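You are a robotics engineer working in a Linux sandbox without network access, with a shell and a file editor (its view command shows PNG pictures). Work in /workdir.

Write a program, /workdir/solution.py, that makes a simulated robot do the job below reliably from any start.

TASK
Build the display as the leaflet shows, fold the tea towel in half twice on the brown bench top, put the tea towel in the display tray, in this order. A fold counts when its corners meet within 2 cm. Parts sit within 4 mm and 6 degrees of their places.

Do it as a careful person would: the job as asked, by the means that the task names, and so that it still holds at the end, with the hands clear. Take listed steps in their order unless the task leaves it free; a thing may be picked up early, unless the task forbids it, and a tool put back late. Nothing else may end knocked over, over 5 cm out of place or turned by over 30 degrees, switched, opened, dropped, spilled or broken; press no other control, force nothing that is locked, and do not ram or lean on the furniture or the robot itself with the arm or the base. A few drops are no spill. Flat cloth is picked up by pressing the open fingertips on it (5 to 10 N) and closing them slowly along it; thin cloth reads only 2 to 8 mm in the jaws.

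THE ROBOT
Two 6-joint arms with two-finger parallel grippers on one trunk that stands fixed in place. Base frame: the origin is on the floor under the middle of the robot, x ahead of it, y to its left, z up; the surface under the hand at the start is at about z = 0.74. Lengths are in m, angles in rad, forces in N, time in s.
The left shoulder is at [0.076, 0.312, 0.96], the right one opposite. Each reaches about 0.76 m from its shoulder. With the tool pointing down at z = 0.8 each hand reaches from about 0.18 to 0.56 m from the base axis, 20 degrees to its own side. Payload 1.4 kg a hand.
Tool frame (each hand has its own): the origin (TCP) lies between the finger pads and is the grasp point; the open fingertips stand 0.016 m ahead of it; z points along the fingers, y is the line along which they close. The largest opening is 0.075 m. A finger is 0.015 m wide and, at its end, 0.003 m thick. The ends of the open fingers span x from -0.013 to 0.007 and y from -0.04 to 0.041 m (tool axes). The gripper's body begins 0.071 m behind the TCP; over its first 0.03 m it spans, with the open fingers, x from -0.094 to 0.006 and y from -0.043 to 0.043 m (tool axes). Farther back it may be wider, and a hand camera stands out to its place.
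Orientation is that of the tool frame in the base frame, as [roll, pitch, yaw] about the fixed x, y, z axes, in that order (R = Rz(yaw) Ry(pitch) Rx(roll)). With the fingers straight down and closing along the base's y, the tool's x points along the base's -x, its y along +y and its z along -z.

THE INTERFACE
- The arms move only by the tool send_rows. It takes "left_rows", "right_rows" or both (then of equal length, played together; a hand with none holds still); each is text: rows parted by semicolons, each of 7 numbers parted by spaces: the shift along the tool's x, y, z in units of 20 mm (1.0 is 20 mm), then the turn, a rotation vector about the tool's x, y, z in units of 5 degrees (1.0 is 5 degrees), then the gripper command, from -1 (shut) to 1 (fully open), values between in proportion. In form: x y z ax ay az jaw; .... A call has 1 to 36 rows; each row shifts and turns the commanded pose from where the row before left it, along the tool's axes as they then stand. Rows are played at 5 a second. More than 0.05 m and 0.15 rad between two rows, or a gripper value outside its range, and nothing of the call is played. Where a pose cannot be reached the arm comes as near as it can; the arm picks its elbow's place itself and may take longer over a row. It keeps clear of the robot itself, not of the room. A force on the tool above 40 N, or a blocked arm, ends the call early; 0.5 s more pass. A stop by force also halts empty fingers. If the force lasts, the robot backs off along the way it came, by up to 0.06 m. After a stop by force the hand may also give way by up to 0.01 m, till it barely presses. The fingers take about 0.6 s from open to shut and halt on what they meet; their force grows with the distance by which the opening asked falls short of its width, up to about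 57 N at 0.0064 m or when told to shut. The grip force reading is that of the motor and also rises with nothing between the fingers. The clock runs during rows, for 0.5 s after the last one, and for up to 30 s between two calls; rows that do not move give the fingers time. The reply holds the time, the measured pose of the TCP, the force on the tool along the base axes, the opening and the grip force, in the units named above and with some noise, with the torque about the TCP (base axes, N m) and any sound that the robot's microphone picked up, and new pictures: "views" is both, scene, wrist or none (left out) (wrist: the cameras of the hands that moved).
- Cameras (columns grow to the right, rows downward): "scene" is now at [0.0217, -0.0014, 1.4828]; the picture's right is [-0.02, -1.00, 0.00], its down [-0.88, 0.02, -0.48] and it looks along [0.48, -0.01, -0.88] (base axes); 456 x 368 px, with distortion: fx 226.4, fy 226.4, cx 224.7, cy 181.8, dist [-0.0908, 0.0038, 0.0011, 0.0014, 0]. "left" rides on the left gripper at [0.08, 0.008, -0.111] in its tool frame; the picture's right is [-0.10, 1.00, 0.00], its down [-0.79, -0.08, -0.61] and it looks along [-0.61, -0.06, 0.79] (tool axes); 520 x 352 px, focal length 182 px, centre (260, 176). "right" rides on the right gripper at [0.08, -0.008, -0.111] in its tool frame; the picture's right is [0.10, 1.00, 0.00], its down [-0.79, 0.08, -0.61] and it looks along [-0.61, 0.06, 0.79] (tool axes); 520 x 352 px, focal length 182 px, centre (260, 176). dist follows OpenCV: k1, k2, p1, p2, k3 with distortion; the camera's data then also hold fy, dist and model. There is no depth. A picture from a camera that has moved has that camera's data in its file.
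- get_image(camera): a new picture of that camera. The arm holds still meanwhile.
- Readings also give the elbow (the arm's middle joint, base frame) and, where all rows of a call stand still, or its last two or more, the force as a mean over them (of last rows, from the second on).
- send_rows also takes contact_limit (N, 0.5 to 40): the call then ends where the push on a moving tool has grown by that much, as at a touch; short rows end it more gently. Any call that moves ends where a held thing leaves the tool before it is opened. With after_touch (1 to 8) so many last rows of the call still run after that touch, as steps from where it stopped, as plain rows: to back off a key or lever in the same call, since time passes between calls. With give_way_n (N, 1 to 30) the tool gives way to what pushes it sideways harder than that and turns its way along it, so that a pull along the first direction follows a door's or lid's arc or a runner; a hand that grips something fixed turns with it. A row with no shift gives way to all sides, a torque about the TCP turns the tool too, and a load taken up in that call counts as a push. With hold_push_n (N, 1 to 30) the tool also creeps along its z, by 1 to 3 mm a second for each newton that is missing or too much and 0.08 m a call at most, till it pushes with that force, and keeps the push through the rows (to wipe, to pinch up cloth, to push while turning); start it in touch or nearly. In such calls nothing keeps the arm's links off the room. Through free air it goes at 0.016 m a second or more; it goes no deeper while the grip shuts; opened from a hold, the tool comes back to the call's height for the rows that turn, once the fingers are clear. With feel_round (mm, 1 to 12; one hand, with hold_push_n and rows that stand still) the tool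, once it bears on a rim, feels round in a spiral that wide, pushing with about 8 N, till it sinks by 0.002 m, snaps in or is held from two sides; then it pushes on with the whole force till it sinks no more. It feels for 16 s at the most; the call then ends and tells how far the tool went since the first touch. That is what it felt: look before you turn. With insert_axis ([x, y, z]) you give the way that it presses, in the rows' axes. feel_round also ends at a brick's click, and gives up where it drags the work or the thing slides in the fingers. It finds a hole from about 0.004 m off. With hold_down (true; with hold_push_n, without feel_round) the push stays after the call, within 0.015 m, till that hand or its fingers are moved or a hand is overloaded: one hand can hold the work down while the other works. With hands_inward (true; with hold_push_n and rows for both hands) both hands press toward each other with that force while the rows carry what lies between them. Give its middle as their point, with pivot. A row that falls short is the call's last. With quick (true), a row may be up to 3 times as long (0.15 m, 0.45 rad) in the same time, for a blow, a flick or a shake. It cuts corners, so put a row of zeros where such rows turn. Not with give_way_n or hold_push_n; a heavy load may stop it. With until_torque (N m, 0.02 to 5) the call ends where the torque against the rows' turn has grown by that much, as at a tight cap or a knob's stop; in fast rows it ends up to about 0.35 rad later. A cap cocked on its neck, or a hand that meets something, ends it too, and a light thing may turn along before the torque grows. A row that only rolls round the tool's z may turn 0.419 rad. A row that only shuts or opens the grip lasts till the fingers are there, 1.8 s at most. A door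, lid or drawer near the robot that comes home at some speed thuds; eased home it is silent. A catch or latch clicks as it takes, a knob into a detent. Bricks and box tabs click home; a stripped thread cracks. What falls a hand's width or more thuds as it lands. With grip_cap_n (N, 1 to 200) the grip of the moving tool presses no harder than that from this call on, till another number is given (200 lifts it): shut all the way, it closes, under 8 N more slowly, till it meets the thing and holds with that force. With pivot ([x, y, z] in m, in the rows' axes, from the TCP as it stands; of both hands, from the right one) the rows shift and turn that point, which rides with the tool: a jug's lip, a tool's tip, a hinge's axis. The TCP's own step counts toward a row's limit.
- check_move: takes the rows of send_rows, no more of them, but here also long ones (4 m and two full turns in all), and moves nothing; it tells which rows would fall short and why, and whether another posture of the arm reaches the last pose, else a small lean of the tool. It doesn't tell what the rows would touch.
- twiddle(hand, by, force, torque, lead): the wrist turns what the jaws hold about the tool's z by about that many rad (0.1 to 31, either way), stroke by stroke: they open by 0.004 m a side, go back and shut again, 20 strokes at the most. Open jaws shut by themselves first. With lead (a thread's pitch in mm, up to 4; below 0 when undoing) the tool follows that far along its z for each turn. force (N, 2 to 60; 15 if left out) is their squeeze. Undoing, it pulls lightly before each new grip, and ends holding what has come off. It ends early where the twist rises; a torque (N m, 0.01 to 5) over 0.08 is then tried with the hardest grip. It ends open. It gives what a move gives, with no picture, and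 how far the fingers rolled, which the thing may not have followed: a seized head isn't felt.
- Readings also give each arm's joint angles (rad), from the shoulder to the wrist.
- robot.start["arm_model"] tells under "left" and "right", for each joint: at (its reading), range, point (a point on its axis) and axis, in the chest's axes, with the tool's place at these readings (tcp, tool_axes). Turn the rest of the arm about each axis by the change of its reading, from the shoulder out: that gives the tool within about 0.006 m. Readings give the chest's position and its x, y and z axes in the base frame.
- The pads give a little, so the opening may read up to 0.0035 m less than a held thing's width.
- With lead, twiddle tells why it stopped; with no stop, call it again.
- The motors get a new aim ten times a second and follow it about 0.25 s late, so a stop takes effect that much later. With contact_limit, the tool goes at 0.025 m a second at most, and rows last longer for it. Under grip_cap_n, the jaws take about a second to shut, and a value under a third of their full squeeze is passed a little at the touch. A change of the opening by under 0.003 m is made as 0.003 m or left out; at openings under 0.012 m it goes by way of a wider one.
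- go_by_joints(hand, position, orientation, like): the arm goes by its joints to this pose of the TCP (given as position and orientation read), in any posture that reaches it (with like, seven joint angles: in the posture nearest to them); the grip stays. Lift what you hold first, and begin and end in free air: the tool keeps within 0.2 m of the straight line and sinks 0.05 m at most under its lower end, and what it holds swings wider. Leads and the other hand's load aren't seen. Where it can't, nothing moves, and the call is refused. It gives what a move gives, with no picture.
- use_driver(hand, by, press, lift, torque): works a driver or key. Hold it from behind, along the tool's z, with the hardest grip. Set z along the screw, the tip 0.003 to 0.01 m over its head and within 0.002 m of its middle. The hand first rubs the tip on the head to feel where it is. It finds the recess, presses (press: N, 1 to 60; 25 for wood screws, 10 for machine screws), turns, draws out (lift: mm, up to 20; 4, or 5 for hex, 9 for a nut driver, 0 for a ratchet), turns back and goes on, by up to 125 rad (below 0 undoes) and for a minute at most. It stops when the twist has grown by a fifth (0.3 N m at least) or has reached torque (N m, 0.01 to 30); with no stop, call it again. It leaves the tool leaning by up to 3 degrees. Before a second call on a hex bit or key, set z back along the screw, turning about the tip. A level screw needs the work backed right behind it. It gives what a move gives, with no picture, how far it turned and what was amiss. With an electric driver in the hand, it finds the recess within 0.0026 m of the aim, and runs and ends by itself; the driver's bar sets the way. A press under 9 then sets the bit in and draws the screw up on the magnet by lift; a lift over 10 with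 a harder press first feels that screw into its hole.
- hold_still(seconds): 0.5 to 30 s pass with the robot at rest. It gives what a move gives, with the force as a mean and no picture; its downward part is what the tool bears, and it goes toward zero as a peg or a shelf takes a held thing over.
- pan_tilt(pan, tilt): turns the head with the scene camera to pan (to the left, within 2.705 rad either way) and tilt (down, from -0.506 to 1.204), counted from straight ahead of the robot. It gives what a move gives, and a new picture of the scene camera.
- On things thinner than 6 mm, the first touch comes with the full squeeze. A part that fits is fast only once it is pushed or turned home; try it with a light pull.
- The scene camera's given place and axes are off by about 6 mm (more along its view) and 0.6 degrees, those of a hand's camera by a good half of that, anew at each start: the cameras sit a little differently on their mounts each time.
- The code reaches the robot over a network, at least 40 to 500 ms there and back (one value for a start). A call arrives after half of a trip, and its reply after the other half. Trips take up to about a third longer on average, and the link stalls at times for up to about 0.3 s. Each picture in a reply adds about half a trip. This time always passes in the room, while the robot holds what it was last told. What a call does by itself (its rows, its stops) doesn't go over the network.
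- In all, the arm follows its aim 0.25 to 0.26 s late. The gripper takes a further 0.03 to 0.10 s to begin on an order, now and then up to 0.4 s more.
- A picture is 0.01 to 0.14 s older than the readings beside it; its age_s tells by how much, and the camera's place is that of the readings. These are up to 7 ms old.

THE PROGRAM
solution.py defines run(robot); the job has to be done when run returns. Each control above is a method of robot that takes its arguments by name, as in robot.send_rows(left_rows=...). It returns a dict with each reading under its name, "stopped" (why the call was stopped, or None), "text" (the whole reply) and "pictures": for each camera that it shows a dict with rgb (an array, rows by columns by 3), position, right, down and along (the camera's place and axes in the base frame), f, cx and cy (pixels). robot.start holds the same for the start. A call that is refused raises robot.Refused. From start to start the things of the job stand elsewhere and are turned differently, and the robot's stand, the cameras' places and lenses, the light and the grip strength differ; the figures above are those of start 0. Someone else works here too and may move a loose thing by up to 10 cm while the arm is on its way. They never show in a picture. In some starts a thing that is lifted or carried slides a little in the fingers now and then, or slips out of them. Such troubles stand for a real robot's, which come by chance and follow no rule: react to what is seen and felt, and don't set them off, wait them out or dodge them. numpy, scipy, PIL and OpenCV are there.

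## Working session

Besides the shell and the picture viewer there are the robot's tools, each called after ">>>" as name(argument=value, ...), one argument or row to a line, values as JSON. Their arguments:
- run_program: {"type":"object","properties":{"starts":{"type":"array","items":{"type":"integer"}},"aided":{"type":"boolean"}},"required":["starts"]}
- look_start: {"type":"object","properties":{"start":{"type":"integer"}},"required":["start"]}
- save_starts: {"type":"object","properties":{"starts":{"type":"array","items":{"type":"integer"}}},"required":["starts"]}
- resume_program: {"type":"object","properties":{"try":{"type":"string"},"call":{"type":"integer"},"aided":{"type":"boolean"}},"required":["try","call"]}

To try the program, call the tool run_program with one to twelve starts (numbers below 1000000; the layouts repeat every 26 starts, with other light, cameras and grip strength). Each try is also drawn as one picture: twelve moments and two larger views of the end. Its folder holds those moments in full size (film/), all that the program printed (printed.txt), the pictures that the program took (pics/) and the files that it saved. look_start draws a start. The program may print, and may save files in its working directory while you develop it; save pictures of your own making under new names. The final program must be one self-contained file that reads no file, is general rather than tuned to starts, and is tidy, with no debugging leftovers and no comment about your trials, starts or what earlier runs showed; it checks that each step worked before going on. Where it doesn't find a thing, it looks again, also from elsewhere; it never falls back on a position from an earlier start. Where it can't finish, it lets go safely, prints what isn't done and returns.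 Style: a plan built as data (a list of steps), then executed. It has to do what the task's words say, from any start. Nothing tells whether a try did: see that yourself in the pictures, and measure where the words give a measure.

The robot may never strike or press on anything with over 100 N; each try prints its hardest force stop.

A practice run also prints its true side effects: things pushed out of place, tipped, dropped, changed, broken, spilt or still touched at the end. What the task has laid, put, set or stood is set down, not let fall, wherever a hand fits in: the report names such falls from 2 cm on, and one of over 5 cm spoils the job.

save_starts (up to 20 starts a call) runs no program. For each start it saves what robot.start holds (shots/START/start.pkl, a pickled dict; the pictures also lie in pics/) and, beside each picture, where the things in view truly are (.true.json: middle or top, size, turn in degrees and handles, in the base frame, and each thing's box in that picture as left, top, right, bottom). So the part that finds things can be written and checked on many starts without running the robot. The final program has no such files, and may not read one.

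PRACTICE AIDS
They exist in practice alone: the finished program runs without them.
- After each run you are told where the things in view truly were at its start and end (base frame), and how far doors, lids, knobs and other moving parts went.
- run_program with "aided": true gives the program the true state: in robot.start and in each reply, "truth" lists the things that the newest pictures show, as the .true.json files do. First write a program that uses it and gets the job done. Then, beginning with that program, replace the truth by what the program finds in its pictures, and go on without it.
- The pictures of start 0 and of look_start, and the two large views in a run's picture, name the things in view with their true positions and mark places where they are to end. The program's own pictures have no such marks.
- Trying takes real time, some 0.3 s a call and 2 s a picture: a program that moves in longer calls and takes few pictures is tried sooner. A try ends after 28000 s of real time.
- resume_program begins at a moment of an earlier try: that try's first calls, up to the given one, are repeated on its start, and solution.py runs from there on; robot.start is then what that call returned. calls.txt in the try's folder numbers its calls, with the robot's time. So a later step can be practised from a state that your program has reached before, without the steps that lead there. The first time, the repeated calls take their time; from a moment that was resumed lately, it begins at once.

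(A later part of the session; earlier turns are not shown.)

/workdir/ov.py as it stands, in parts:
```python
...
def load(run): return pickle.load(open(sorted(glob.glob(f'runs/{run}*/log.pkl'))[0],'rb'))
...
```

View /workdir/v/b.png

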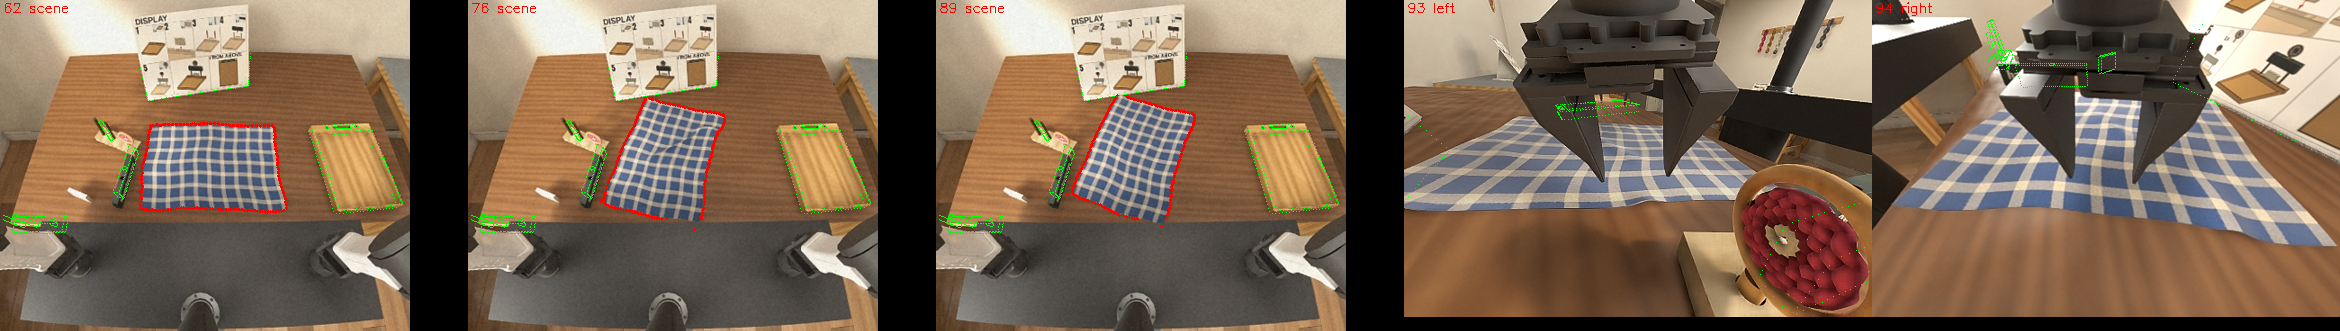

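View /workdir/v/a.png

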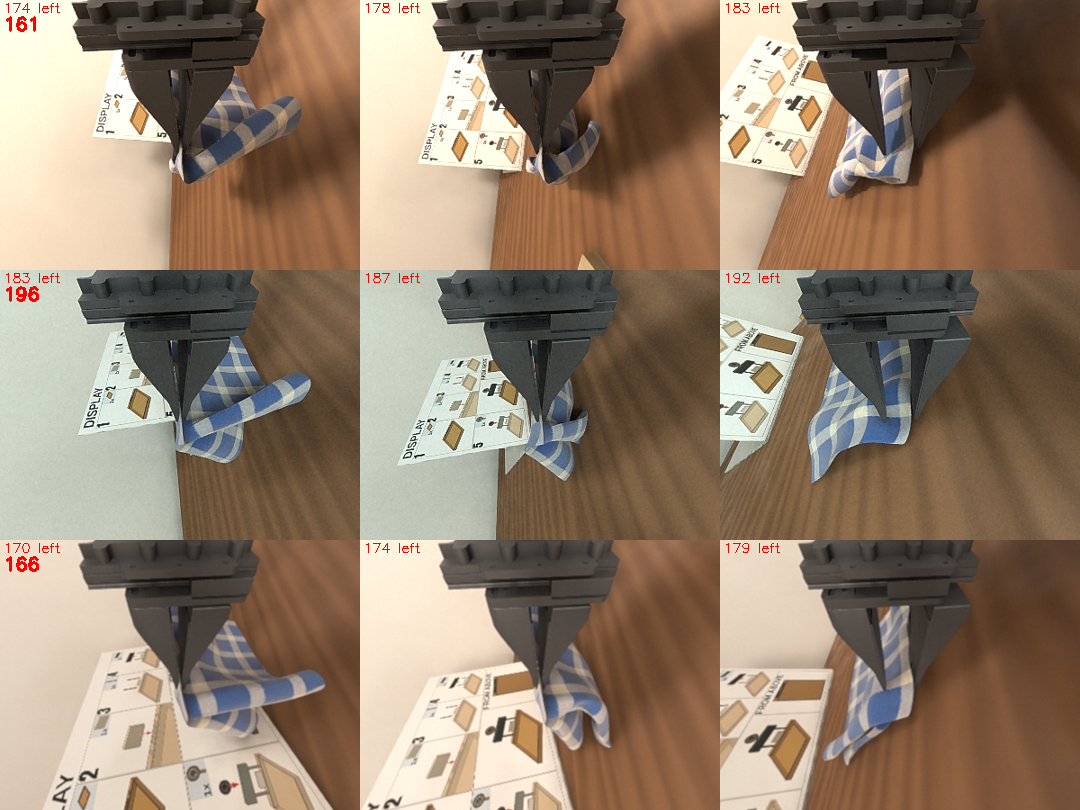

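```bash
cd /workdir && python3 ov.py 050_start168 0-28 | cut -c1-260; python3 - <<'E'
from ov import *
L=load('050_start168')
for e in L[:14]: print(e['n'],e['cam'],{k:v[:3,3].round(2).tolist() for k,v in e['things'].items() if k in('label',)})
E
grep -n "def slide_path" -A32 src/c_solid.py; cat src/f_shapes.py src/g_match.py
```

```text
3 l 
5 r 
6 s 
7 s 
8 s 
9 s 
11 l post block True q0.77 s0.77 n96|q0.77 s0.76 n95 u30 [-304  204    0] yaw 30 tilt 0/0; label False q0.14 s0.62 n84|q0.20 s0.63 n84 u30 [253 -34   0] yaw -32 tilt 0/0; second post False q0.00 s0.05 n38|q0.00 s0.06 n37 u30 [-331  164    0] yaw -60 tilt 0/0
13 l post block True q0.70 s0.70 n111|q0.66 s0.66 n115 u30 [-291  224    0] yaw 26 tilt 0/0; sign True q0.48 s0.99 n151|q0.36 s1.04 n151 u21 [22  2  0] yaw -5 tilt 0/0; first post False q0.02 s0.65 n28|q0.00 s0.59 n24 u21 [-318  221    0] yaw -65 tilt 0/0; sec
15 l sign True q0.77 s1.15 n113|q0.55 s1.05 n112 u43 [25  8  0] yaw -4 tilt 0/0; label False q0.26 s0.64 n84|q0.31 s0.83 n84 u43 [256 -36   0] yaw -32 tilt 0/0
17 l post block True q0.68 s0.71 n55|q0.76 s0.78 n48 u16 [-301  214    0] yaw 27 tilt 0/0; sign True q0.61 s1.11 n151|q0.64 s1.12 n151 u7 [40  1  0] yaw -1 tilt 0/0; second post False q0.15 s0.54 n42|q0.14 s0.54 n41 u7 [-327  176    0] yaw -63 tilt 0/0
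19 r tray True q0.60 s1.31 n183|q0.48 s1.22 n218 u5 [13  4  0] yaw 0 tilt 0/0
21 r tray True q0.73 s1.47 n173|q0.72 s1.49 n173 u23 [6 3 0] yaw -0 tilt 0/0
23 r tray True q0.77 s1.62 n206|q0.76 s1.62 n206 u12 [3 4 0] yaw -0 tilt 0/0
25 r tray True q0.71 s1.48 n215|q0.72 s1.48 n215 u4 [2 3 0] yaw -0 tilt 0/0
27 r tray True q0.66 s1.20 n123|q0.61 s1.22 n124 u1 [2 4 0] yaw -0 tilt 0/0
28 s tray True q0.61 s1.66 n210|q0.63 s1.65 n209 u0 [2 4 0] yaw -0 tilt 0/0
3 left {}
5 right {}
6 scene {}
7 scene {}
8 scene {'label': [0.53, 0.35, 0.74]}
9 scene {'label': [0.53, 0.35, 0.74]}
11 left {'label': [0.53, 0.35, 0.74]}
13 left {'label': [0.53, 0.35, 0.74]}
15 left {'label': [0.53, 0.35, 0.74]}
17 left {'label': [0.53, 0.35, 0.74]}
19 right {'label': [0.53, 0.35, 0.74]}
21 right {'label': [0.53, 0.35, 0.74]}
23 right {'label': [0.53, 0.35, 0.74]}
25 right {'label': [0.53, 0.35, 0.74]}
72:def slide_path(start, goal, corners, outlines, margin):
73-    """Poses that slide a body with these corners toward a goal, swerving round others as seen from above."""
74-    ways, path, shift = np.array([rz(angle)[0] for angle in np.radians(np.arange(0, 360, 3))]), [start], np.zeros(3)
75-    for k, T in enumerate(line(start, goal, 0.012, 0.06) + [goal] * 20):
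76-        shift *= max(0, 1 - 0.007 / (np.linalg.norm(shift) + 1e-9))
77-        for outline in outlines * 2:
78-            needs = (outline @ ways.T).max(0) - ((apply(T, corners) + shift) @ ways.T).min(0) + min(margin, 0.005 * k)
79-            shift += ways[needs.argmin()] * max(0, needs.min())
80-        if sum(gap(path[-1], shifted(T, shift))) > 0.003:
81-            path.append(shifted(T, shift))
82-    return path
83-
84-
85-FINGER = [slabs((-0.005, 0.005, 0, 0.003, 0.016), (-0.052, 0.005, 0, 0.014, -0.034), (-0.052, 0.005, 0, 0.022, -0.066)),
86-          slabs((-0.052, -0.040, 0, 0.014, -0.034), (-0.094, -0.040, 0, 0.024, -0.052), (-0.094, 0.005, 0, 0.024, -0.069))]
87-FINGERS = {1: FINGER, -1: [Solid(s.corners * [1, -1, 1]) for s in FINGER]}
88-PALM = [slabs((-0.092, 0.002, -0.042, 0.042, -0.061), (-0.088, -0.004, -0.042, 0.042, -0.088)),
89-        slabs((-0.095, -0.060, -0.016, 0.016, -0.090), (-0.095, -0.060, -0.016, 0.016, -0.112)),
90-        rod([-0.044, 0, -0.088], [-0.044, 0, -0.200], 0.032, 10)]
91-LENS = {side: [rod([0.075, -0.008 * s, -0.105], [0.093, -0.008 * s, -0.128], 0.017, 6),
92-               rod([-0.02, 0, -0.125], [0.085, -0.008 * s, -0.118], 0.005, 4)] for side, s in SIDE.items()}
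93-UPPER_ARM = rod([0, 0, -0.03], [0, 0, UPPER + 0.03], 0.05, 6)
94-FOREARM = rod([0, 0, -0.03], [0, 0, FORE + 0.03], 0.045, 6)
95-WRIST_MOTOR = slabs((-WRIST - 0.03, 0.032, -0.036, 0.036, 0.028), (-0.035, 0.032, -0.032, 0.032, 0.098))
96-
97-
98-def fingers(T, width):
99-    return [(s, T @ pose([0, sign * width / 2, 0])) for sign in FINGERS for s in FINGERS[sign]]
100-
101-
102-def hand_solids(side, T, width):
103-    return fingers(T, width) + placed(PALM + LENS[side], T)
104-


def stroke(a, b, radius=0.0, spacing=0.005):
    """Edge points along a line, as rows of place, tangent and the radius of a rod around it."""
    length = np.linalg.norm(np.subtract(b, a))
    count = max(2, round((length - 0.004) / spacing))
    t = np.linspace(0.002 / length, 1 - 0.002 / length, 2 * count + 1)[1::2, None]
    return np.c_[a + np.subtract(b, a) * t, np.tile([*unit(np.subtract(b, a)), radius], (count, 1))]


def circle(T, size, radius=0.0, count=16):
    a = np.arange(count) * 2 * np.pi / count
    out = np.c_[np.cos(a), np.sin(a), 0 * a]
    return np.c_[apply(T, out * size), np.cross(UP, out) @ T[:3, :3].T, np.full(count, radius)]


def loop(x, y0, y1, z, spacing=0.005):
    corners = [(-x, y0, z), (x, y0, z), (x, y1, z), (-x, y1, z)]
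    return np.vstack([stroke(corners[k - 1], corners[k], 0, spacing) for k in range(4)])


def creases(solid, spacing=0.005):
    return np.vstack([stroke(a, b, 0, spacing) for a, b in solid.edges])


def dowel_edges(z0, z1):
    return np.vstack([stroke((0, 0, z0), (0, 0, z1), s * DOWEL, 0.004) for s in (-1, 1)])


def lattice(x, y, z, counts):
    axes = [np.linspace(low, high, n) for (low, high), n in zip((x, y, z), counts)]
    return np.stack(np.meshgrid(*axes), -1).reshape(-1, 3)


class Shape:
    """A kind of thing in its own frame (origin under its middle): bodies, edges, colour and points that have it,
    ways to rest, and dark pits, each with a light point beside it."""

    def __init__(self, solids, edges, colour, core, rests=(), pits=np.zeros((0, 2, 3))):
        self.solids, self.edges, self.colour, self.core, self.pits = solids, np.vstack(edges), colour, core, pits
        self.corners = np.vstack([s.corners for s in solids])
        self.middle = (self.corners.min(0) + self.corners.max(0)) / 2
        self.rests = [pose([0, 0, -(self.corners @ R[2]).min()], R) for R in (np.eye(3), *rests)]

    def outline(self, eye):
        """The edge points that the shape itself does not hide from an eye, and their tangents."""
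        P, tangents = self.edges[:, :3], self.edges[:, 3:6]
        aside = np.cross(tangents, P - eye)
        P = P + aside * self.edges[:, 6:] / (np.linalg.norm(aside, axis=1, keepdims=True) + 1e-9)
        seen = ~np.any([s.hides(eye, P, -0.0009) for s in self.solids], 0)
        return P[seen], tangents[seen]


BENCH_Z, BENCH_DEPTH = 0.74, 0.78
DOWEL = 0.006
RAIL_Y, RAIL_Z, HOLE_X = 0.150, 0.028, 0.060
RING = pose([0, 0, 0.057], rx(np.pi / 2))
FLAT = (rx(np.pi / 2), rx(-np.pi / 2))
LABEL_BODY, SIGN_BODY, BLOCK_BODY = box(0.07, 0.012, 0, 0.046), box(0.17, 0.02, 0, 0.05), box(0.17, 0.05, 0, 0.022)

LABEL = Shape([LABEL_BODY], [creases(LABEL_BODY, 0.004)], "cream",
              lattice((-0.03, 0.03), (-0.003, 0.003), (0.004, 0.042), (5, 2, 3)), FLAT)
SIGN = Shape([SIGN_BODY], [creases(SIGN_BODY), circle(pose([0, 0, 0.05]), 0.0064)], "green",
             lattice((-0.08, 0.08), (-0.006, 0.006), (0.004, 0.046), (8, 2, 2)), FLAT)
BLOCK = Shape([BLOCK_BODY], [creases(BLOCK_BODY)], "khaki",
              lattice((-0.08, 0.08), (-0.02, 0.02), (0.004, 0.018), (8, 2, 2)))
POST = Shape([rod((0, 0, 0), (0, 0, 0.11), DOWEL, 12)],
             [dowel_edges(0, 0.11)] + [circle(pose([0, 0, z]), 0.0053, 0, 12) for z in (0, 0.11)], "dark wood",
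             lattice((0, 0), (0, 0), (0.005, 0.105), (1, 1, 14)), FLAT[:1])
HOOP = Shape([rod((0, -0.004, 0.057), (0, 0.004, 0.057), 0.03, 16), rod((0, 0, 0), (0, 0, 0.028), DOWEL, 12)],
             [circle(RING, 0.027, s * 0.004, 36) for s in (-1, 1)] + [dowel_edges(0, 0.028), circle(pose(), 0.0053, 0, 12)],
             "pink", circle(RING, 0.015, 0, 12)[:, :3], FLAT)
TRAY = Shape([box(0.235, 0.324, 0, 0.005)] + [
    slabs((x0, x1, y0, y1, 0), (x0, x1, y0, y1, RAIL_Z)) for x0, x1, y0, y1 in (
        (-0.1175, 0.1175, 0.132, 0.162), (-0.1175, 0.1175, -0.162, -0.156),
        (-0.1175, -0.1115, -0.162, 0.162), (0.1115, 0.1175, -0.162, 0.162))],
    [loop(0.1175, -0.162, 0.162, z, 0.012) for z in (0, RAIL_Z)]
    + [loop(0.1115, -0.156, 0.132, z, 0.016) for z in (0.005, RAIL_Z)]
    + [loop(0.036, RAIL_Y - 0.0066, RAIL_Y + 0.0066, RAIL_Z, 0.004)]
    + [circle(pose([s * HOLE_X, RAIL_Y, RAIL_Z]), 0.0063) for s in (-1, 1)], "pine",
    lattice((-0.1, 0.1), (-0.145, 0.125), (0.015, 0.015), (5, 6, 1)),
    pits=np.array([[(s * x, RAIL_Y, RAIL_Z) for x in pair] for s in (-1, 1) for pair in ((HOLE_X, 0.08), (0.025, 0.09), (0.008, 0.1))]))
LEAFLET = Shape([slabs((-0.21, 0.21, -0.097, 0.097, 0), (-0.21, 0.21, -0.004, 0.004, 0.265))],
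                [loop(0.21, -0.097, 0.097, 0, 0.01)]
                + [stroke((x, y, 0), (x, y / 2, 0.135), 0, 0.01) for x in (-0.21, 0.21) for y in (-0.097, 0.097)],
                "cream", lattice((-0.2, 0.2), (-0.08, 0.08), (0.03, 0.03), (10, 3, 1)))
BENCH = [(slabs((0.1, 1.1, -1.0, 1.0, BENCH_Z - 0.1), (0.1, 1.1, -1.0, 1.0, BENCH_Z - 0.004)), pose())]
BEAM = [(slabs((-0.12, 0.158, -0.42, 0.42, 0.815), (-0.12, 0.158, -0.42, 0.42, 0.892)), pose()),
        (rod((-0.03, 0, 0.89), (-0.03, 0, 1.45), 0.05), pose())]


# Stages of a search, each with the picture's blur in pixels and the number of poses tried.
COARSE = ((2.0, 900), (2.0, 400), (1.2, 400), (1.2, 300), (0.7, 300))
FINE = ((1.2, 1200), (1.2, 400), (0.7, 400), (0.7, 300))


def hidden(eye, P, screens):
    """Which points lie behind any of the screens: placed solids, each with a margin."""
    out = np.zeros(len(P), bool)
    if len(P):
        middle = P.mean(0)
        ray, size = middle - eye, np.linalg.norm(P - middle, axis=1).max()
        for solid, T, grow in screens:
            c = apply(T, solid.middle) - eye
            if np.linalg.norm(c - ray * np.clip(c @ ray / (ray @ ray), 0, 1)) < solid.radius + size + grow:
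                back = inv(T)
                out |= solid.hides(apply(back, eye), apply(back, P), grow)
    return out


def in_sight(view, shape, T, screens):
    """The edge points and tangents of a placed shape that the picture should show."""
    eye = view.T[:3, 3]
    P, tangents = shape.outline(apply(inv(T), eye))
    world = apply(T, P)
    keep = view.shows(view.project(world)) & ~hidden(eye, world, screens)
    return P[keep], tangents[keep]


def rate(view, shape, T, steps, screens, blur):
    """How well edges and colour fit the picture after each of these small steps from T."""
    P, tangents = in_sight(view, shape, T, screens)
    if len(P) < 8:
        return np.zeros(len(steps))
    every = 1 + len(P) // 90
    P, tangents = P[::every], tangents[::every]
    core, pits = (some[~hidden(view.T[:3, 3], apply(T, marks), screens)]
                  for some, marks in ((shape.core, shape.core), (shape.pits, shape.pits[:, 0])))
    C = inv(view.T) @ T
    R = C[:3, :3] @ Rotation.from_rotvec(steps[:, 3:]).as_matrix()
    t = apply(C, steps[:, :3])[:, None]
    uv, normals = view.across(P @ R.transpose(0, 2, 1) + t, tangents @ R.transpose(0, 2, 1))
    along, aside = view.contrast(uv, normals, blur)
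    score = (np.tanh(np.maximum(along - aside, 0) * (blur + 0.6) / 25) * view.shows(uv)).mean(1)
    if len(core):
        uv = view.pixels(core @ R.transpose(0, 2, 1) + t)
        score += 0.7 * (sample(view.tint(shape.colour), uv) * view.shows(uv)).mean(1)
    if len(pits):
        uv = np.array([view.pixels(pits[:, k] @ R.transpose(0, 2, 1) + t) for k in (0, 1)])
        dark, light = np.minimum(sample(view.tones(), uv)[..., 2], 0.6)
        score += 0.5 * (np.tanh(np.maximum(light - dark, 0)) * view.shows(uv).all(0)).mean(1)
    return score


def anneal(view, shape, T, doubt, screens, stages=COARSE):
    """Searches round T, as far as the doubt goes, for the pose that fits the picture best."""
    rng = np.random.default_rng(0)
    mean, cov, weigh = np.zeros(6), doubt, np.linalg.inv(doubt)
    for blur, count in stages:
        steps = rng.standard_normal((count, 6)) @ np.linalg.cholesky(cov).T
        steps[0] = 0
        score = rate(view, shape, T @ step(mean), steps, screens, blur)
        score -= 0.004 * np.einsum("ni,ij,nj->n", steps + mean, weigh, steps + mean)
        best = steps[np.argsort(-score)[:25]]
        mean, cov = mean + best[:3].mean(0), 0.8 * np.cov(best.T) + 0.1 * cov
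    return T @ step(mean)


class Match:
    """A shape's edges as found in a picture, starting from a pose near the true one."""

    def __init__(self, view, shape, T, doubt, screens):
        self.T, self.quality, self.count, self.score, self.good = T, 0.0, 0, 0.0, False
        prior, x = np.linalg.inv(doubt), np.zeros(6)
        for reach in (4, 3, 2, 1.5):
            self.points, tangents = in_sight(view, shape, self.T, screens)
            if len(self.points) < 8:
                self.count = 0
                return
            C = inv(view.T) @ self.T
            uv, self.normals = view.across(apply(C, self.points), tangents @ C[:3, :3].T)
            self.uv, trust = self.nearest_edges(view, uv, self.normals, reach)
            self.count = len(uv)
            worth = min(1.0, 60 / self.count) / 0.6 ** 2
            for _ in range(3):
                r, G = edge_errors(view, inv(view.T) @ self.T, self.points, self.uv, self.normals)
                self.weights = worth * trust / (1 + (r / (0.3 * reach)) ** 2)
                W = self.weights[:, None]
                dx = np.linalg.solve(prior + G.T @ (G * W), (G * W).T @ r - prior @ x)
                self.T, x = self.T @ step(dx), x + dx
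        self.quality = np.mean((np.abs(r) < 0.8) * np.minimum(1, 2 * trust))
        self.score = rate(view, shape, self.T, np.zeros((1, 6)), screens, 0.7)[0]
        self.good = self.count >= 15 and self.quality > 0.45 and self.score > 0.6

    @property
    def merit(self):
        return self.score + 0.6 * self.quality

    @staticmethod
    def nearest_edges(view, uv, normals, reach):
        """The likeliest edge along each normal, and how far it can be trusted."""
        offsets = np.arange(-reach - 0.5, reach + 0.6, 0.5)
        line = uv[:, None] + normals[:, None] * offsets[:, None]
        beside = np.c_[normals[:, 1], -normals[:, 0]][:, None] * 0.8
        along, aside = np.mean([view.contrast(line + k * beside, normals[:, None], 0.6) for k in (-1, 0, 1)], 0)
        inner = along[:, 1:-1]
        peaks = (inner >= along[:, :-2]) & (inner > along[:, 2:]) & (inner > 1.3 * aside[:, 1:-1])
        merit = peaks * np.sqrt(inner) * np.exp(-0.5 * (offsets[1:-1] / reach) ** 2)
        rows, k = np.arange(len(uv)), merit.argmax(1) + 1
        a, b, c = along[rows, k - 1], along[rows, k], along[rows, k + 1]
        shift = offsets[k] + 0.5 * np.clip(0.5 * (a - c) / np.minimum(a - 2 * b + c, -1e-6), -1, 1)
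        return uv + normals * shift[:, None], (merit.max(1) > 0) * np.clip((b - 3) / 15, 0, 1)
```

```bash
cd /workdir && cat src/d_view.py src/e_belief.py | sed -n 1,240p; cat dry.py; ls t*.py | tr '\n' ' '; ls shots | wc -l
```

```text
# Colours against the bench's own, as means and widths of blueness, pinkness and log brightness.
COLOURS = {
    "bench": ((0.02, 0.0, 0.03), (0.09, 0.04, 0.22)),
    "pine": ((-0.04, -0.17, 0.42), (0.10, 0.06, 0.22)),
    "khaki": ((0.27, -0.10, 0.35), (0.08, 0.04, 0.25)),
    "cream": ((0.50, -0.03, 0.65), (0.11, 0.05, 0.28)),
    "green": ((0.60, -0.16, -0.28), (0.12, 0.06, 0.35)),
    "dark wood": ((-0.13, 0.0, -0.67), (0.13, 0.07, 0.2)),
    "pink": ((0.05, 0.85, -0.15), (0.2, 0.3, 0.35)),
    "blue": ((0.95, 0.10, 0.35), (0.22, 0.08, 0.3)),
    "grey": ((0.52, 0.02, -0.6), (0.12, 0.05, 0.35)),
}


def sample(image, uv):
    """Bilinear samples of an image at an array of pixels."""
    flat = np.asarray(uv, np.float32).reshape(-1, 2)
    grid = np.r_[flat, np.zeros((512 - len(flat) % 512, 2), np.float32)].reshape(-1, 512, 2)
    out = cv2.remap(image, grid, None, cv2.INTER_LINEAR, borderMode=cv2.BORDER_REPLICATE)
    return out.reshape((-1,) + image.shape[2:])[:len(flat)].reshape(uv.shape[:-1] + image.shape[2:])


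def stated_pose(picture):
    axes = np.array([picture["right"], picture["down"], picture["along"]], float).T
    return pose(picture["position"], Rotation.from_matrix(axes).as_matrix())


class View:
    """A picture with the lens that took it and the frame of its camera."""

    def __init__(self, picture, camera):
        self.rgb = np.asarray(picture["rgb"], np.float32)
        self.height, self.width = self.rgb.shape[:2]
        self.camera = camera
        self.f = np.array([picture["f"], picture.get("fy", picture["f"])], float)
        self.centre = np.array([picture["cx"], picture["cy"]], float) - 0.5
        self.dist = np.asarray(picture.get("dist", np.zeros(5)), float)
        self.slopes, self.tints, self.shades = {}, {}, None

    @property
    def T(self):
        return self.camera.T

    def pixels(self, P):
        """Pixels of points given in the camera's frame."""
        xy = np.where(P[..., 2:] > 0.01, P[..., :2] / np.maximum(P[..., 2:], 0.01), 9.0)
        if self.dist.any():
            k1, k2, p1, p2, k3 = self.dist
            x, y = xy[..., 0], xy[..., 1]
            r2 = np.minimum(x * x + y * y, 3.0)
            k = 1 + r2 * (k1 + r2 * (k2 + r2 * k3))
            xy = np.stack([x * k + 2 * p1 * x * y + p2 * (r2 + 2 * x * x),
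                           y * k + p1 * (r2 + 2 * y * y) + 2 * p2 * x * y], -1)
        return xy * self.f + self.centre

    def project(self, P):
        return self.pixels(apply(inv(self.T), P))

    def on_level(self, uv, z):
        """Where the rays through these pixels meet a level plane."""
        K = np.array([[self.f[0], 0, self.centre[0]], [0, self.f[1], self.centre[1]], [0, 0, 1]])
        xy = cv2.undistortPoints(np.asarray(uv, float).reshape(-1, 1, 2), K, self.dist).reshape(-1, 2)
        T = self.T
        d = np.c_[xy, np.ones(len(xy))] @ T[:3, :3].T
        return T[:3, 3] + d * ((z - T[2, 3]) / np.minimum(d[:, 2], -1e-3))[:, None]

    def shows(self, uv, border=3):
        return ((uv > border) & (uv < np.array([self.width, self.height]) - 1 - border)).all(-1)

    def across(self, P, tangents):
        """Pixels of edge points in the camera's frame, and the edges' normals in the picture."""
        uv = self.pixels(P)
        t = self.pixels(P + tangents * 1e-3) - uv
        t /= np.linalg.norm(t, axis=-1, keepdims=True) + 1e-9
        return uv, np.stack([-t[..., 1], t[..., 0]], -1)

    def contrast(self, uv, normals, blur):
        """How fast the colour changes along and across the normals, per pixel."""
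        if blur not in self.slopes:
            smooth = cv2.GaussianBlur(self.rgb, (0, 0), blur)
            self.slopes[blur] = [cv2.Sobel(smooth, cv2.CV_32F, dx, 1 - dx, ksize=1) / 2 for dx in (1, 0)]
        gx, gy = (sample(g, uv) for g in self.slopes[blur])
        nx, ny = normals[..., :1], normals[..., 1:]
        return np.linalg.norm(gx * nx + gy * ny, axis=-1), np.linalg.norm(gx * ny - gy * nx, axis=-1)

    def tones(self):
        """Blueness, pinkness and log brightness of each pixel against the bench's."""
        if self.shades is None:
            r, g, b = np.moveaxis(np.log(cv2.GaussianBlur(self.rgb, (0, 0), 0.7) + 4), -1, 0)
            tones = np.dstack([b - r, r + b - 2 * g, g])
            uv = self.project(lattice((0.2, 0.9), (-0.7, 0.7), (BENCH_Z, BENCH_Z), (70, 140, 1)))
            seen = sample(tones, uv[self.shows(uv)])
            wood = np.array([-0.73, -0.01, 4.55], np.float32)
            for width in (0.09, 0.06):
                brown = (np.abs(seen - wood) < (0.22, width, 0.7)).all(1)
                if brown.sum() > 40:
                    wood = np.median(seen[brown], 0)
            self.shades = tones - wood
        return self.shades

    def tint(self, colour):
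        """For each pixel, how likely it has this colour rather than another."""
        if not self.tints:
            odds = {name: (1 + (((self.tones() - np.float32(mean)) / np.float32(width)) ** 2).sum(-1) / 8) ** -5.5
                    for name, (mean, width) in COLOURS.items()}
            total = sum(odds.values()) + 0.004
            self.tints = {name: value / total for name, value in odds.items()}
        return self.tints[colour]


def step(d):
    """The pose of a small shift and turn."""
    return pose(d[:3], rot(d[3:]))


def twist_map(T):
    """Turns a small shift and turn in a frame's own axes into a twist in the base frame."""
    R = T[:3, :3]
    return np.block([[R, np.cross(T[:3, 3], R.T).T], [np.zeros((3, 3)), R]])


def spread(mm, degrees):
    """A covariance from standard deviations along and about the three axes."""
    return np.diag(np.r_[np.ones(3) * mm / 1000, np.ones(3) * np.radians(degrees)] ** 2)


class Frame:
    """A pose that hangs on a parent frame and is known up to six small errors."""

    def __init__(self, belief, parent, local, doubt):
        self.belief, self.parent, self.local = belief, parent, local
        self.slot = belief.enrol(self)
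        belief.forget(self, doubt)

    @property
    def T(self):
        return self.parent.T @ self.local if self.parent else self.local

    def twist(self):
        J = self.parent.twist() if self.parent else np.zeros((6, len(self.belief.cov)))
        J[:, self.slot] += twist_map(self.T)
        return J

    def nudge(self, d):
        self.local = self.local @ step(d)

    def reset(self, parent, T, doubt):
        self.parent, self.local = parent, inv(parent.T) @ T if parent else T
        self.belief.forget(self, doubt)


class Joints(Frame):
    """The tool's frame as the joints give it; its six errors are their offsets."""

    def __init__(self, belief, side, q):
        self.side, self.q = side, q
        base = Frame(belief, None, pose(), spread(15, 0.05))
        super().__init__(belief, base, np.zeros(6), np.diag(np.radians([0.25, 1, 1.7, 3, 1.2, 2.5]) ** 2))
        belief.assume(np.linalg.solve(twist_map(self.T), self.twist())[:3], 0.003)

    @property
    def T(self):
        return self.parent.T @ fk(self.side, self.q + self.local)

    def twist(self):
        J, back = self.parent.twist(), inv(self.T)
        for k in range(6):
            D = self.parent.T @ fk(self.side, self.q + self.local + np.eye(6)[k] * 1e-6) @ back
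            J[:, self.slot.start + k] = np.r_[D[:3, 3], D[2, 1], D[0, 2], D[1, 0]] / 1e-6
        return J

    def nudge(self, d):
        self.local = self.local + d


def edge_errors(view, C, points, uv, normals):
    """How far model points miss their measured edges, and how that changes with the model's pose."""
    P = apply(C, points)
    here = view.pixels(P)
    slide = np.stack([((view.pixels(P + C[:3, k] * 1e-5) - here) * normals).sum(1) / 1e-5 for k in range(3)], 1)
    return ((uv - here) * normals).sum(1), np.c_[slide, np.cross(points, slide)]


class Belief:
    """One Gaussian over the errors of all frames: arms, cameras and things."""

    def __init__(self):
        self.frames, self.cov = [], np.zeros((0, 0))

    def enrol(self, frame):
        self.frames.append(frame)
        self.cov = np.pad(self.cov, (0, 6))
        return slice(len(self.cov) - 6, len(self.cov))

    def forget(self, frame, doubt, keep=0.0):
        """Keeps only a share of what is known about a frame's own error, and adds doubt."""
        self.cov[frame.slot] *= keep
        self.cov[:, frame.slot] *= keep
        self.cov[frame.slot, frame.slot] += doubt

    def assume(self, A, sigma):
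        """Takes it that the errors, weighed by the rows of A, cancel to within sigma."""
        PA = self.cov @ A.T
        self.cov = self.cov - PA @ np.linalg.solve(A @ PA + np.eye(len(A)) * sigma ** 2, PA.T)

    def lever(self, frame, other):
        """How the errors move a frame against another one, in its own axes."""
        return np.linalg.solve(twist_map(frame.T), frame.twist() - other.twist())

    def between(self, frame, other):
        A = self.lever(frame, other)
        return A @ self.cov @ A.T

    def fuse(self, view, frame, match, limit=np.inf):
        """Takes measured edges in, unless they surprise by more than the limit."""
        before = [f.local for f in self.frames]
        prior, x = np.linalg.inv(self.cov), np.zeros(len(self.cov))
        for _ in range(4):
            r, G = edge_errors(view, inv(view.T) @ frame.T, match.points, match.uv, match.normals)
            A, W = self.lever(frame, view.camera), match.weights[:, None]
            H = prior + A.T @ (G.T @ (G * W)) @ A
            dx = np.linalg.solve(H, A.T @ ((G * W).T @ r) - prior @ x)
            x += dx
            for f in self.frames:
                f.nudge(dx[f.slot])
        self.surprise = x @ prior @ x
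        if not self.surprise < limit:
            for f, local in zip(self.frames, before):
                f.local = local
            return False
        cov = np.linalg.inv(H)
        self.cov = (cov + cov.T) / 2
        return True
"""dry.py SEED layouts... : kinematic dry run of the plan (perception replaced by truth plus noise)"""
from lib import *
from t18 import truth_world
import traceback
DEAD_BAND[:]=0;BACKLASH[:]=0
class Fake:
    Refused=Exception
    def __init__(s,job): s.job=job;s.n=0;s.rows=0;s.grip={h:0 for h in SIDE}
def play(rig,aims,jaws=None,**o):
    rows=rig.rows_for(aims,jaws or {});F.n+=1;F.rows+=len(next(iter(rows.values())))
    for h,r in rows.items():
        a=rig.arm[h];a.aim=a.joints.q=np.clip(r[-1][:6],Q_LOW,Q_HIGH);a.jaw=r[-1][6];a.width=max((a.jaw+1)/2*OPENING,F.grip[h])
        over=np.abs(a.aim-r[-1][:6]).max()
        if over>0.02: F.notes.append('limit %s %.2f'%(h,over))
    rig.stopped=None;return True
Rig.play=play;Arm.learn=lambda a:None
World.picture=lambda w,c:c;World.turn_head=lambda w,*a:'scene';World.orient_tray=lambda *a:None
World.see=lambda w,v,t:True
def wrapm(cls,name,before=None,after=None):
    f=getattr(cls,name)
    def g(*a,**k):
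        if before: before(*a)
        r=f(*a,**k)
        if after: after(*a)
        return r
    setattr(cls,name,g)
def noisy(job,side,thing,grasp):
    a=job.arm[side];pads=pose(UP*PAD);d=np.clip(F.rng.normal(0,1,6),-2,2)*np.r_[.002,.0003,.002,.01,.04,.01]
    thing.local=pads@step(d)@inv(pads)@thing.local
wrapm(Job,'grip',lambda j,h,t,g:F.grip.__setitem__(h,g.width),noisy)
wrapm(Job,'drag_tray',lambda j,*a:F.grip.__setitem__('right',0.006))
wrapm(Job,'let_go',lambda j,h,*a:F.grip.__setitem__(h,0))
Entry.holds=lambda *a:True
def slide(job,part,e):
    job.rig.move('right',e.over(0)@inv(part.local));ok=F.rng.random()<0.8
    if ok: job.rig.move('right',e.seat@inv(part.local))
    w=job.world;w.tray.local=w.tray.local@step(F.rng.normal(0,1,6)*np.r_[.002,.002,0,0,0,.01]);return ok
Job.slide_in=slide
for nm in 'pick set_down hand_over insert drag_tray'.split():
    wrapm(Job,nm,lambda j,*a,nm=nm:F.notes.append(nm[0]+''.join(x[0].upper() for x in a if isinstance(x,str))+('' if j.care==1 else '(%.1f)'%j.care)))
def dry(n,seed,first=4,last=99):
    global F
    w,job=truth_world(n);F=Fake(job);F.rng=np.random.default_rng([seed,n]);F.notes=[];t0=time.time()
    for h,a in w.arm.items():
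        T=a.tool;a.joints.local=np.radians(F.rng.normal(0,1,6)*[.25,1,1.7,3,1.2,2.5]);a.joints.q=a.aim=a.solve(T);a.width=OPENING;a.jaw=1
        a.joints.parent.local=pose(F.rng.normal(0,.006,3))
    try:
        for name,f,*a in make_plan(job)[first:last+1]: F.notes.append('|');f(*a)
    except Exception as e: F.notes.append('FAIL '+repr(e)+' < '.join(f.name for f in traceback.extract_tb(e.__traceback__)[::-1][:5]))
    print(n,' '.join(F.notes),'%.0fs'%(time.time()-t0),flush=True);return job
if __name__=='__main__':
    for n in map(int,sys.argv[2:]): dry(n,int(sys.argv[1]))
t1.py t10.py t11.py t12.py t13.py t14.py t15.py t16.py t17.py t18.py t19.py t19b.py t2.py t20.py t21.py t22.py t23.py t24.py t25.py t26.py t27.py t28.py t29.py t3.py t30.py t31.py t32.py t33.py t34.py t35.py t36.py t37.py t38.py t39.py t4.py t40.py t41.py t42.py t43.py t44.py t45.py t46.py t47.py t48.py t49.py t5.py t50.py t51.py t52.py t53.py t54.py t55.py t56.py t57.py t58.py t59.py t6.py t60.py t61.py t62.py t63.py t64.py t65.py t66.py t67.py t68.py t69.py t7.py t70.py t71.py t72.py t73.py t74.py t75.py t76.py t77.py t78.py t79.py t8.py t80.py t9.py 26
```

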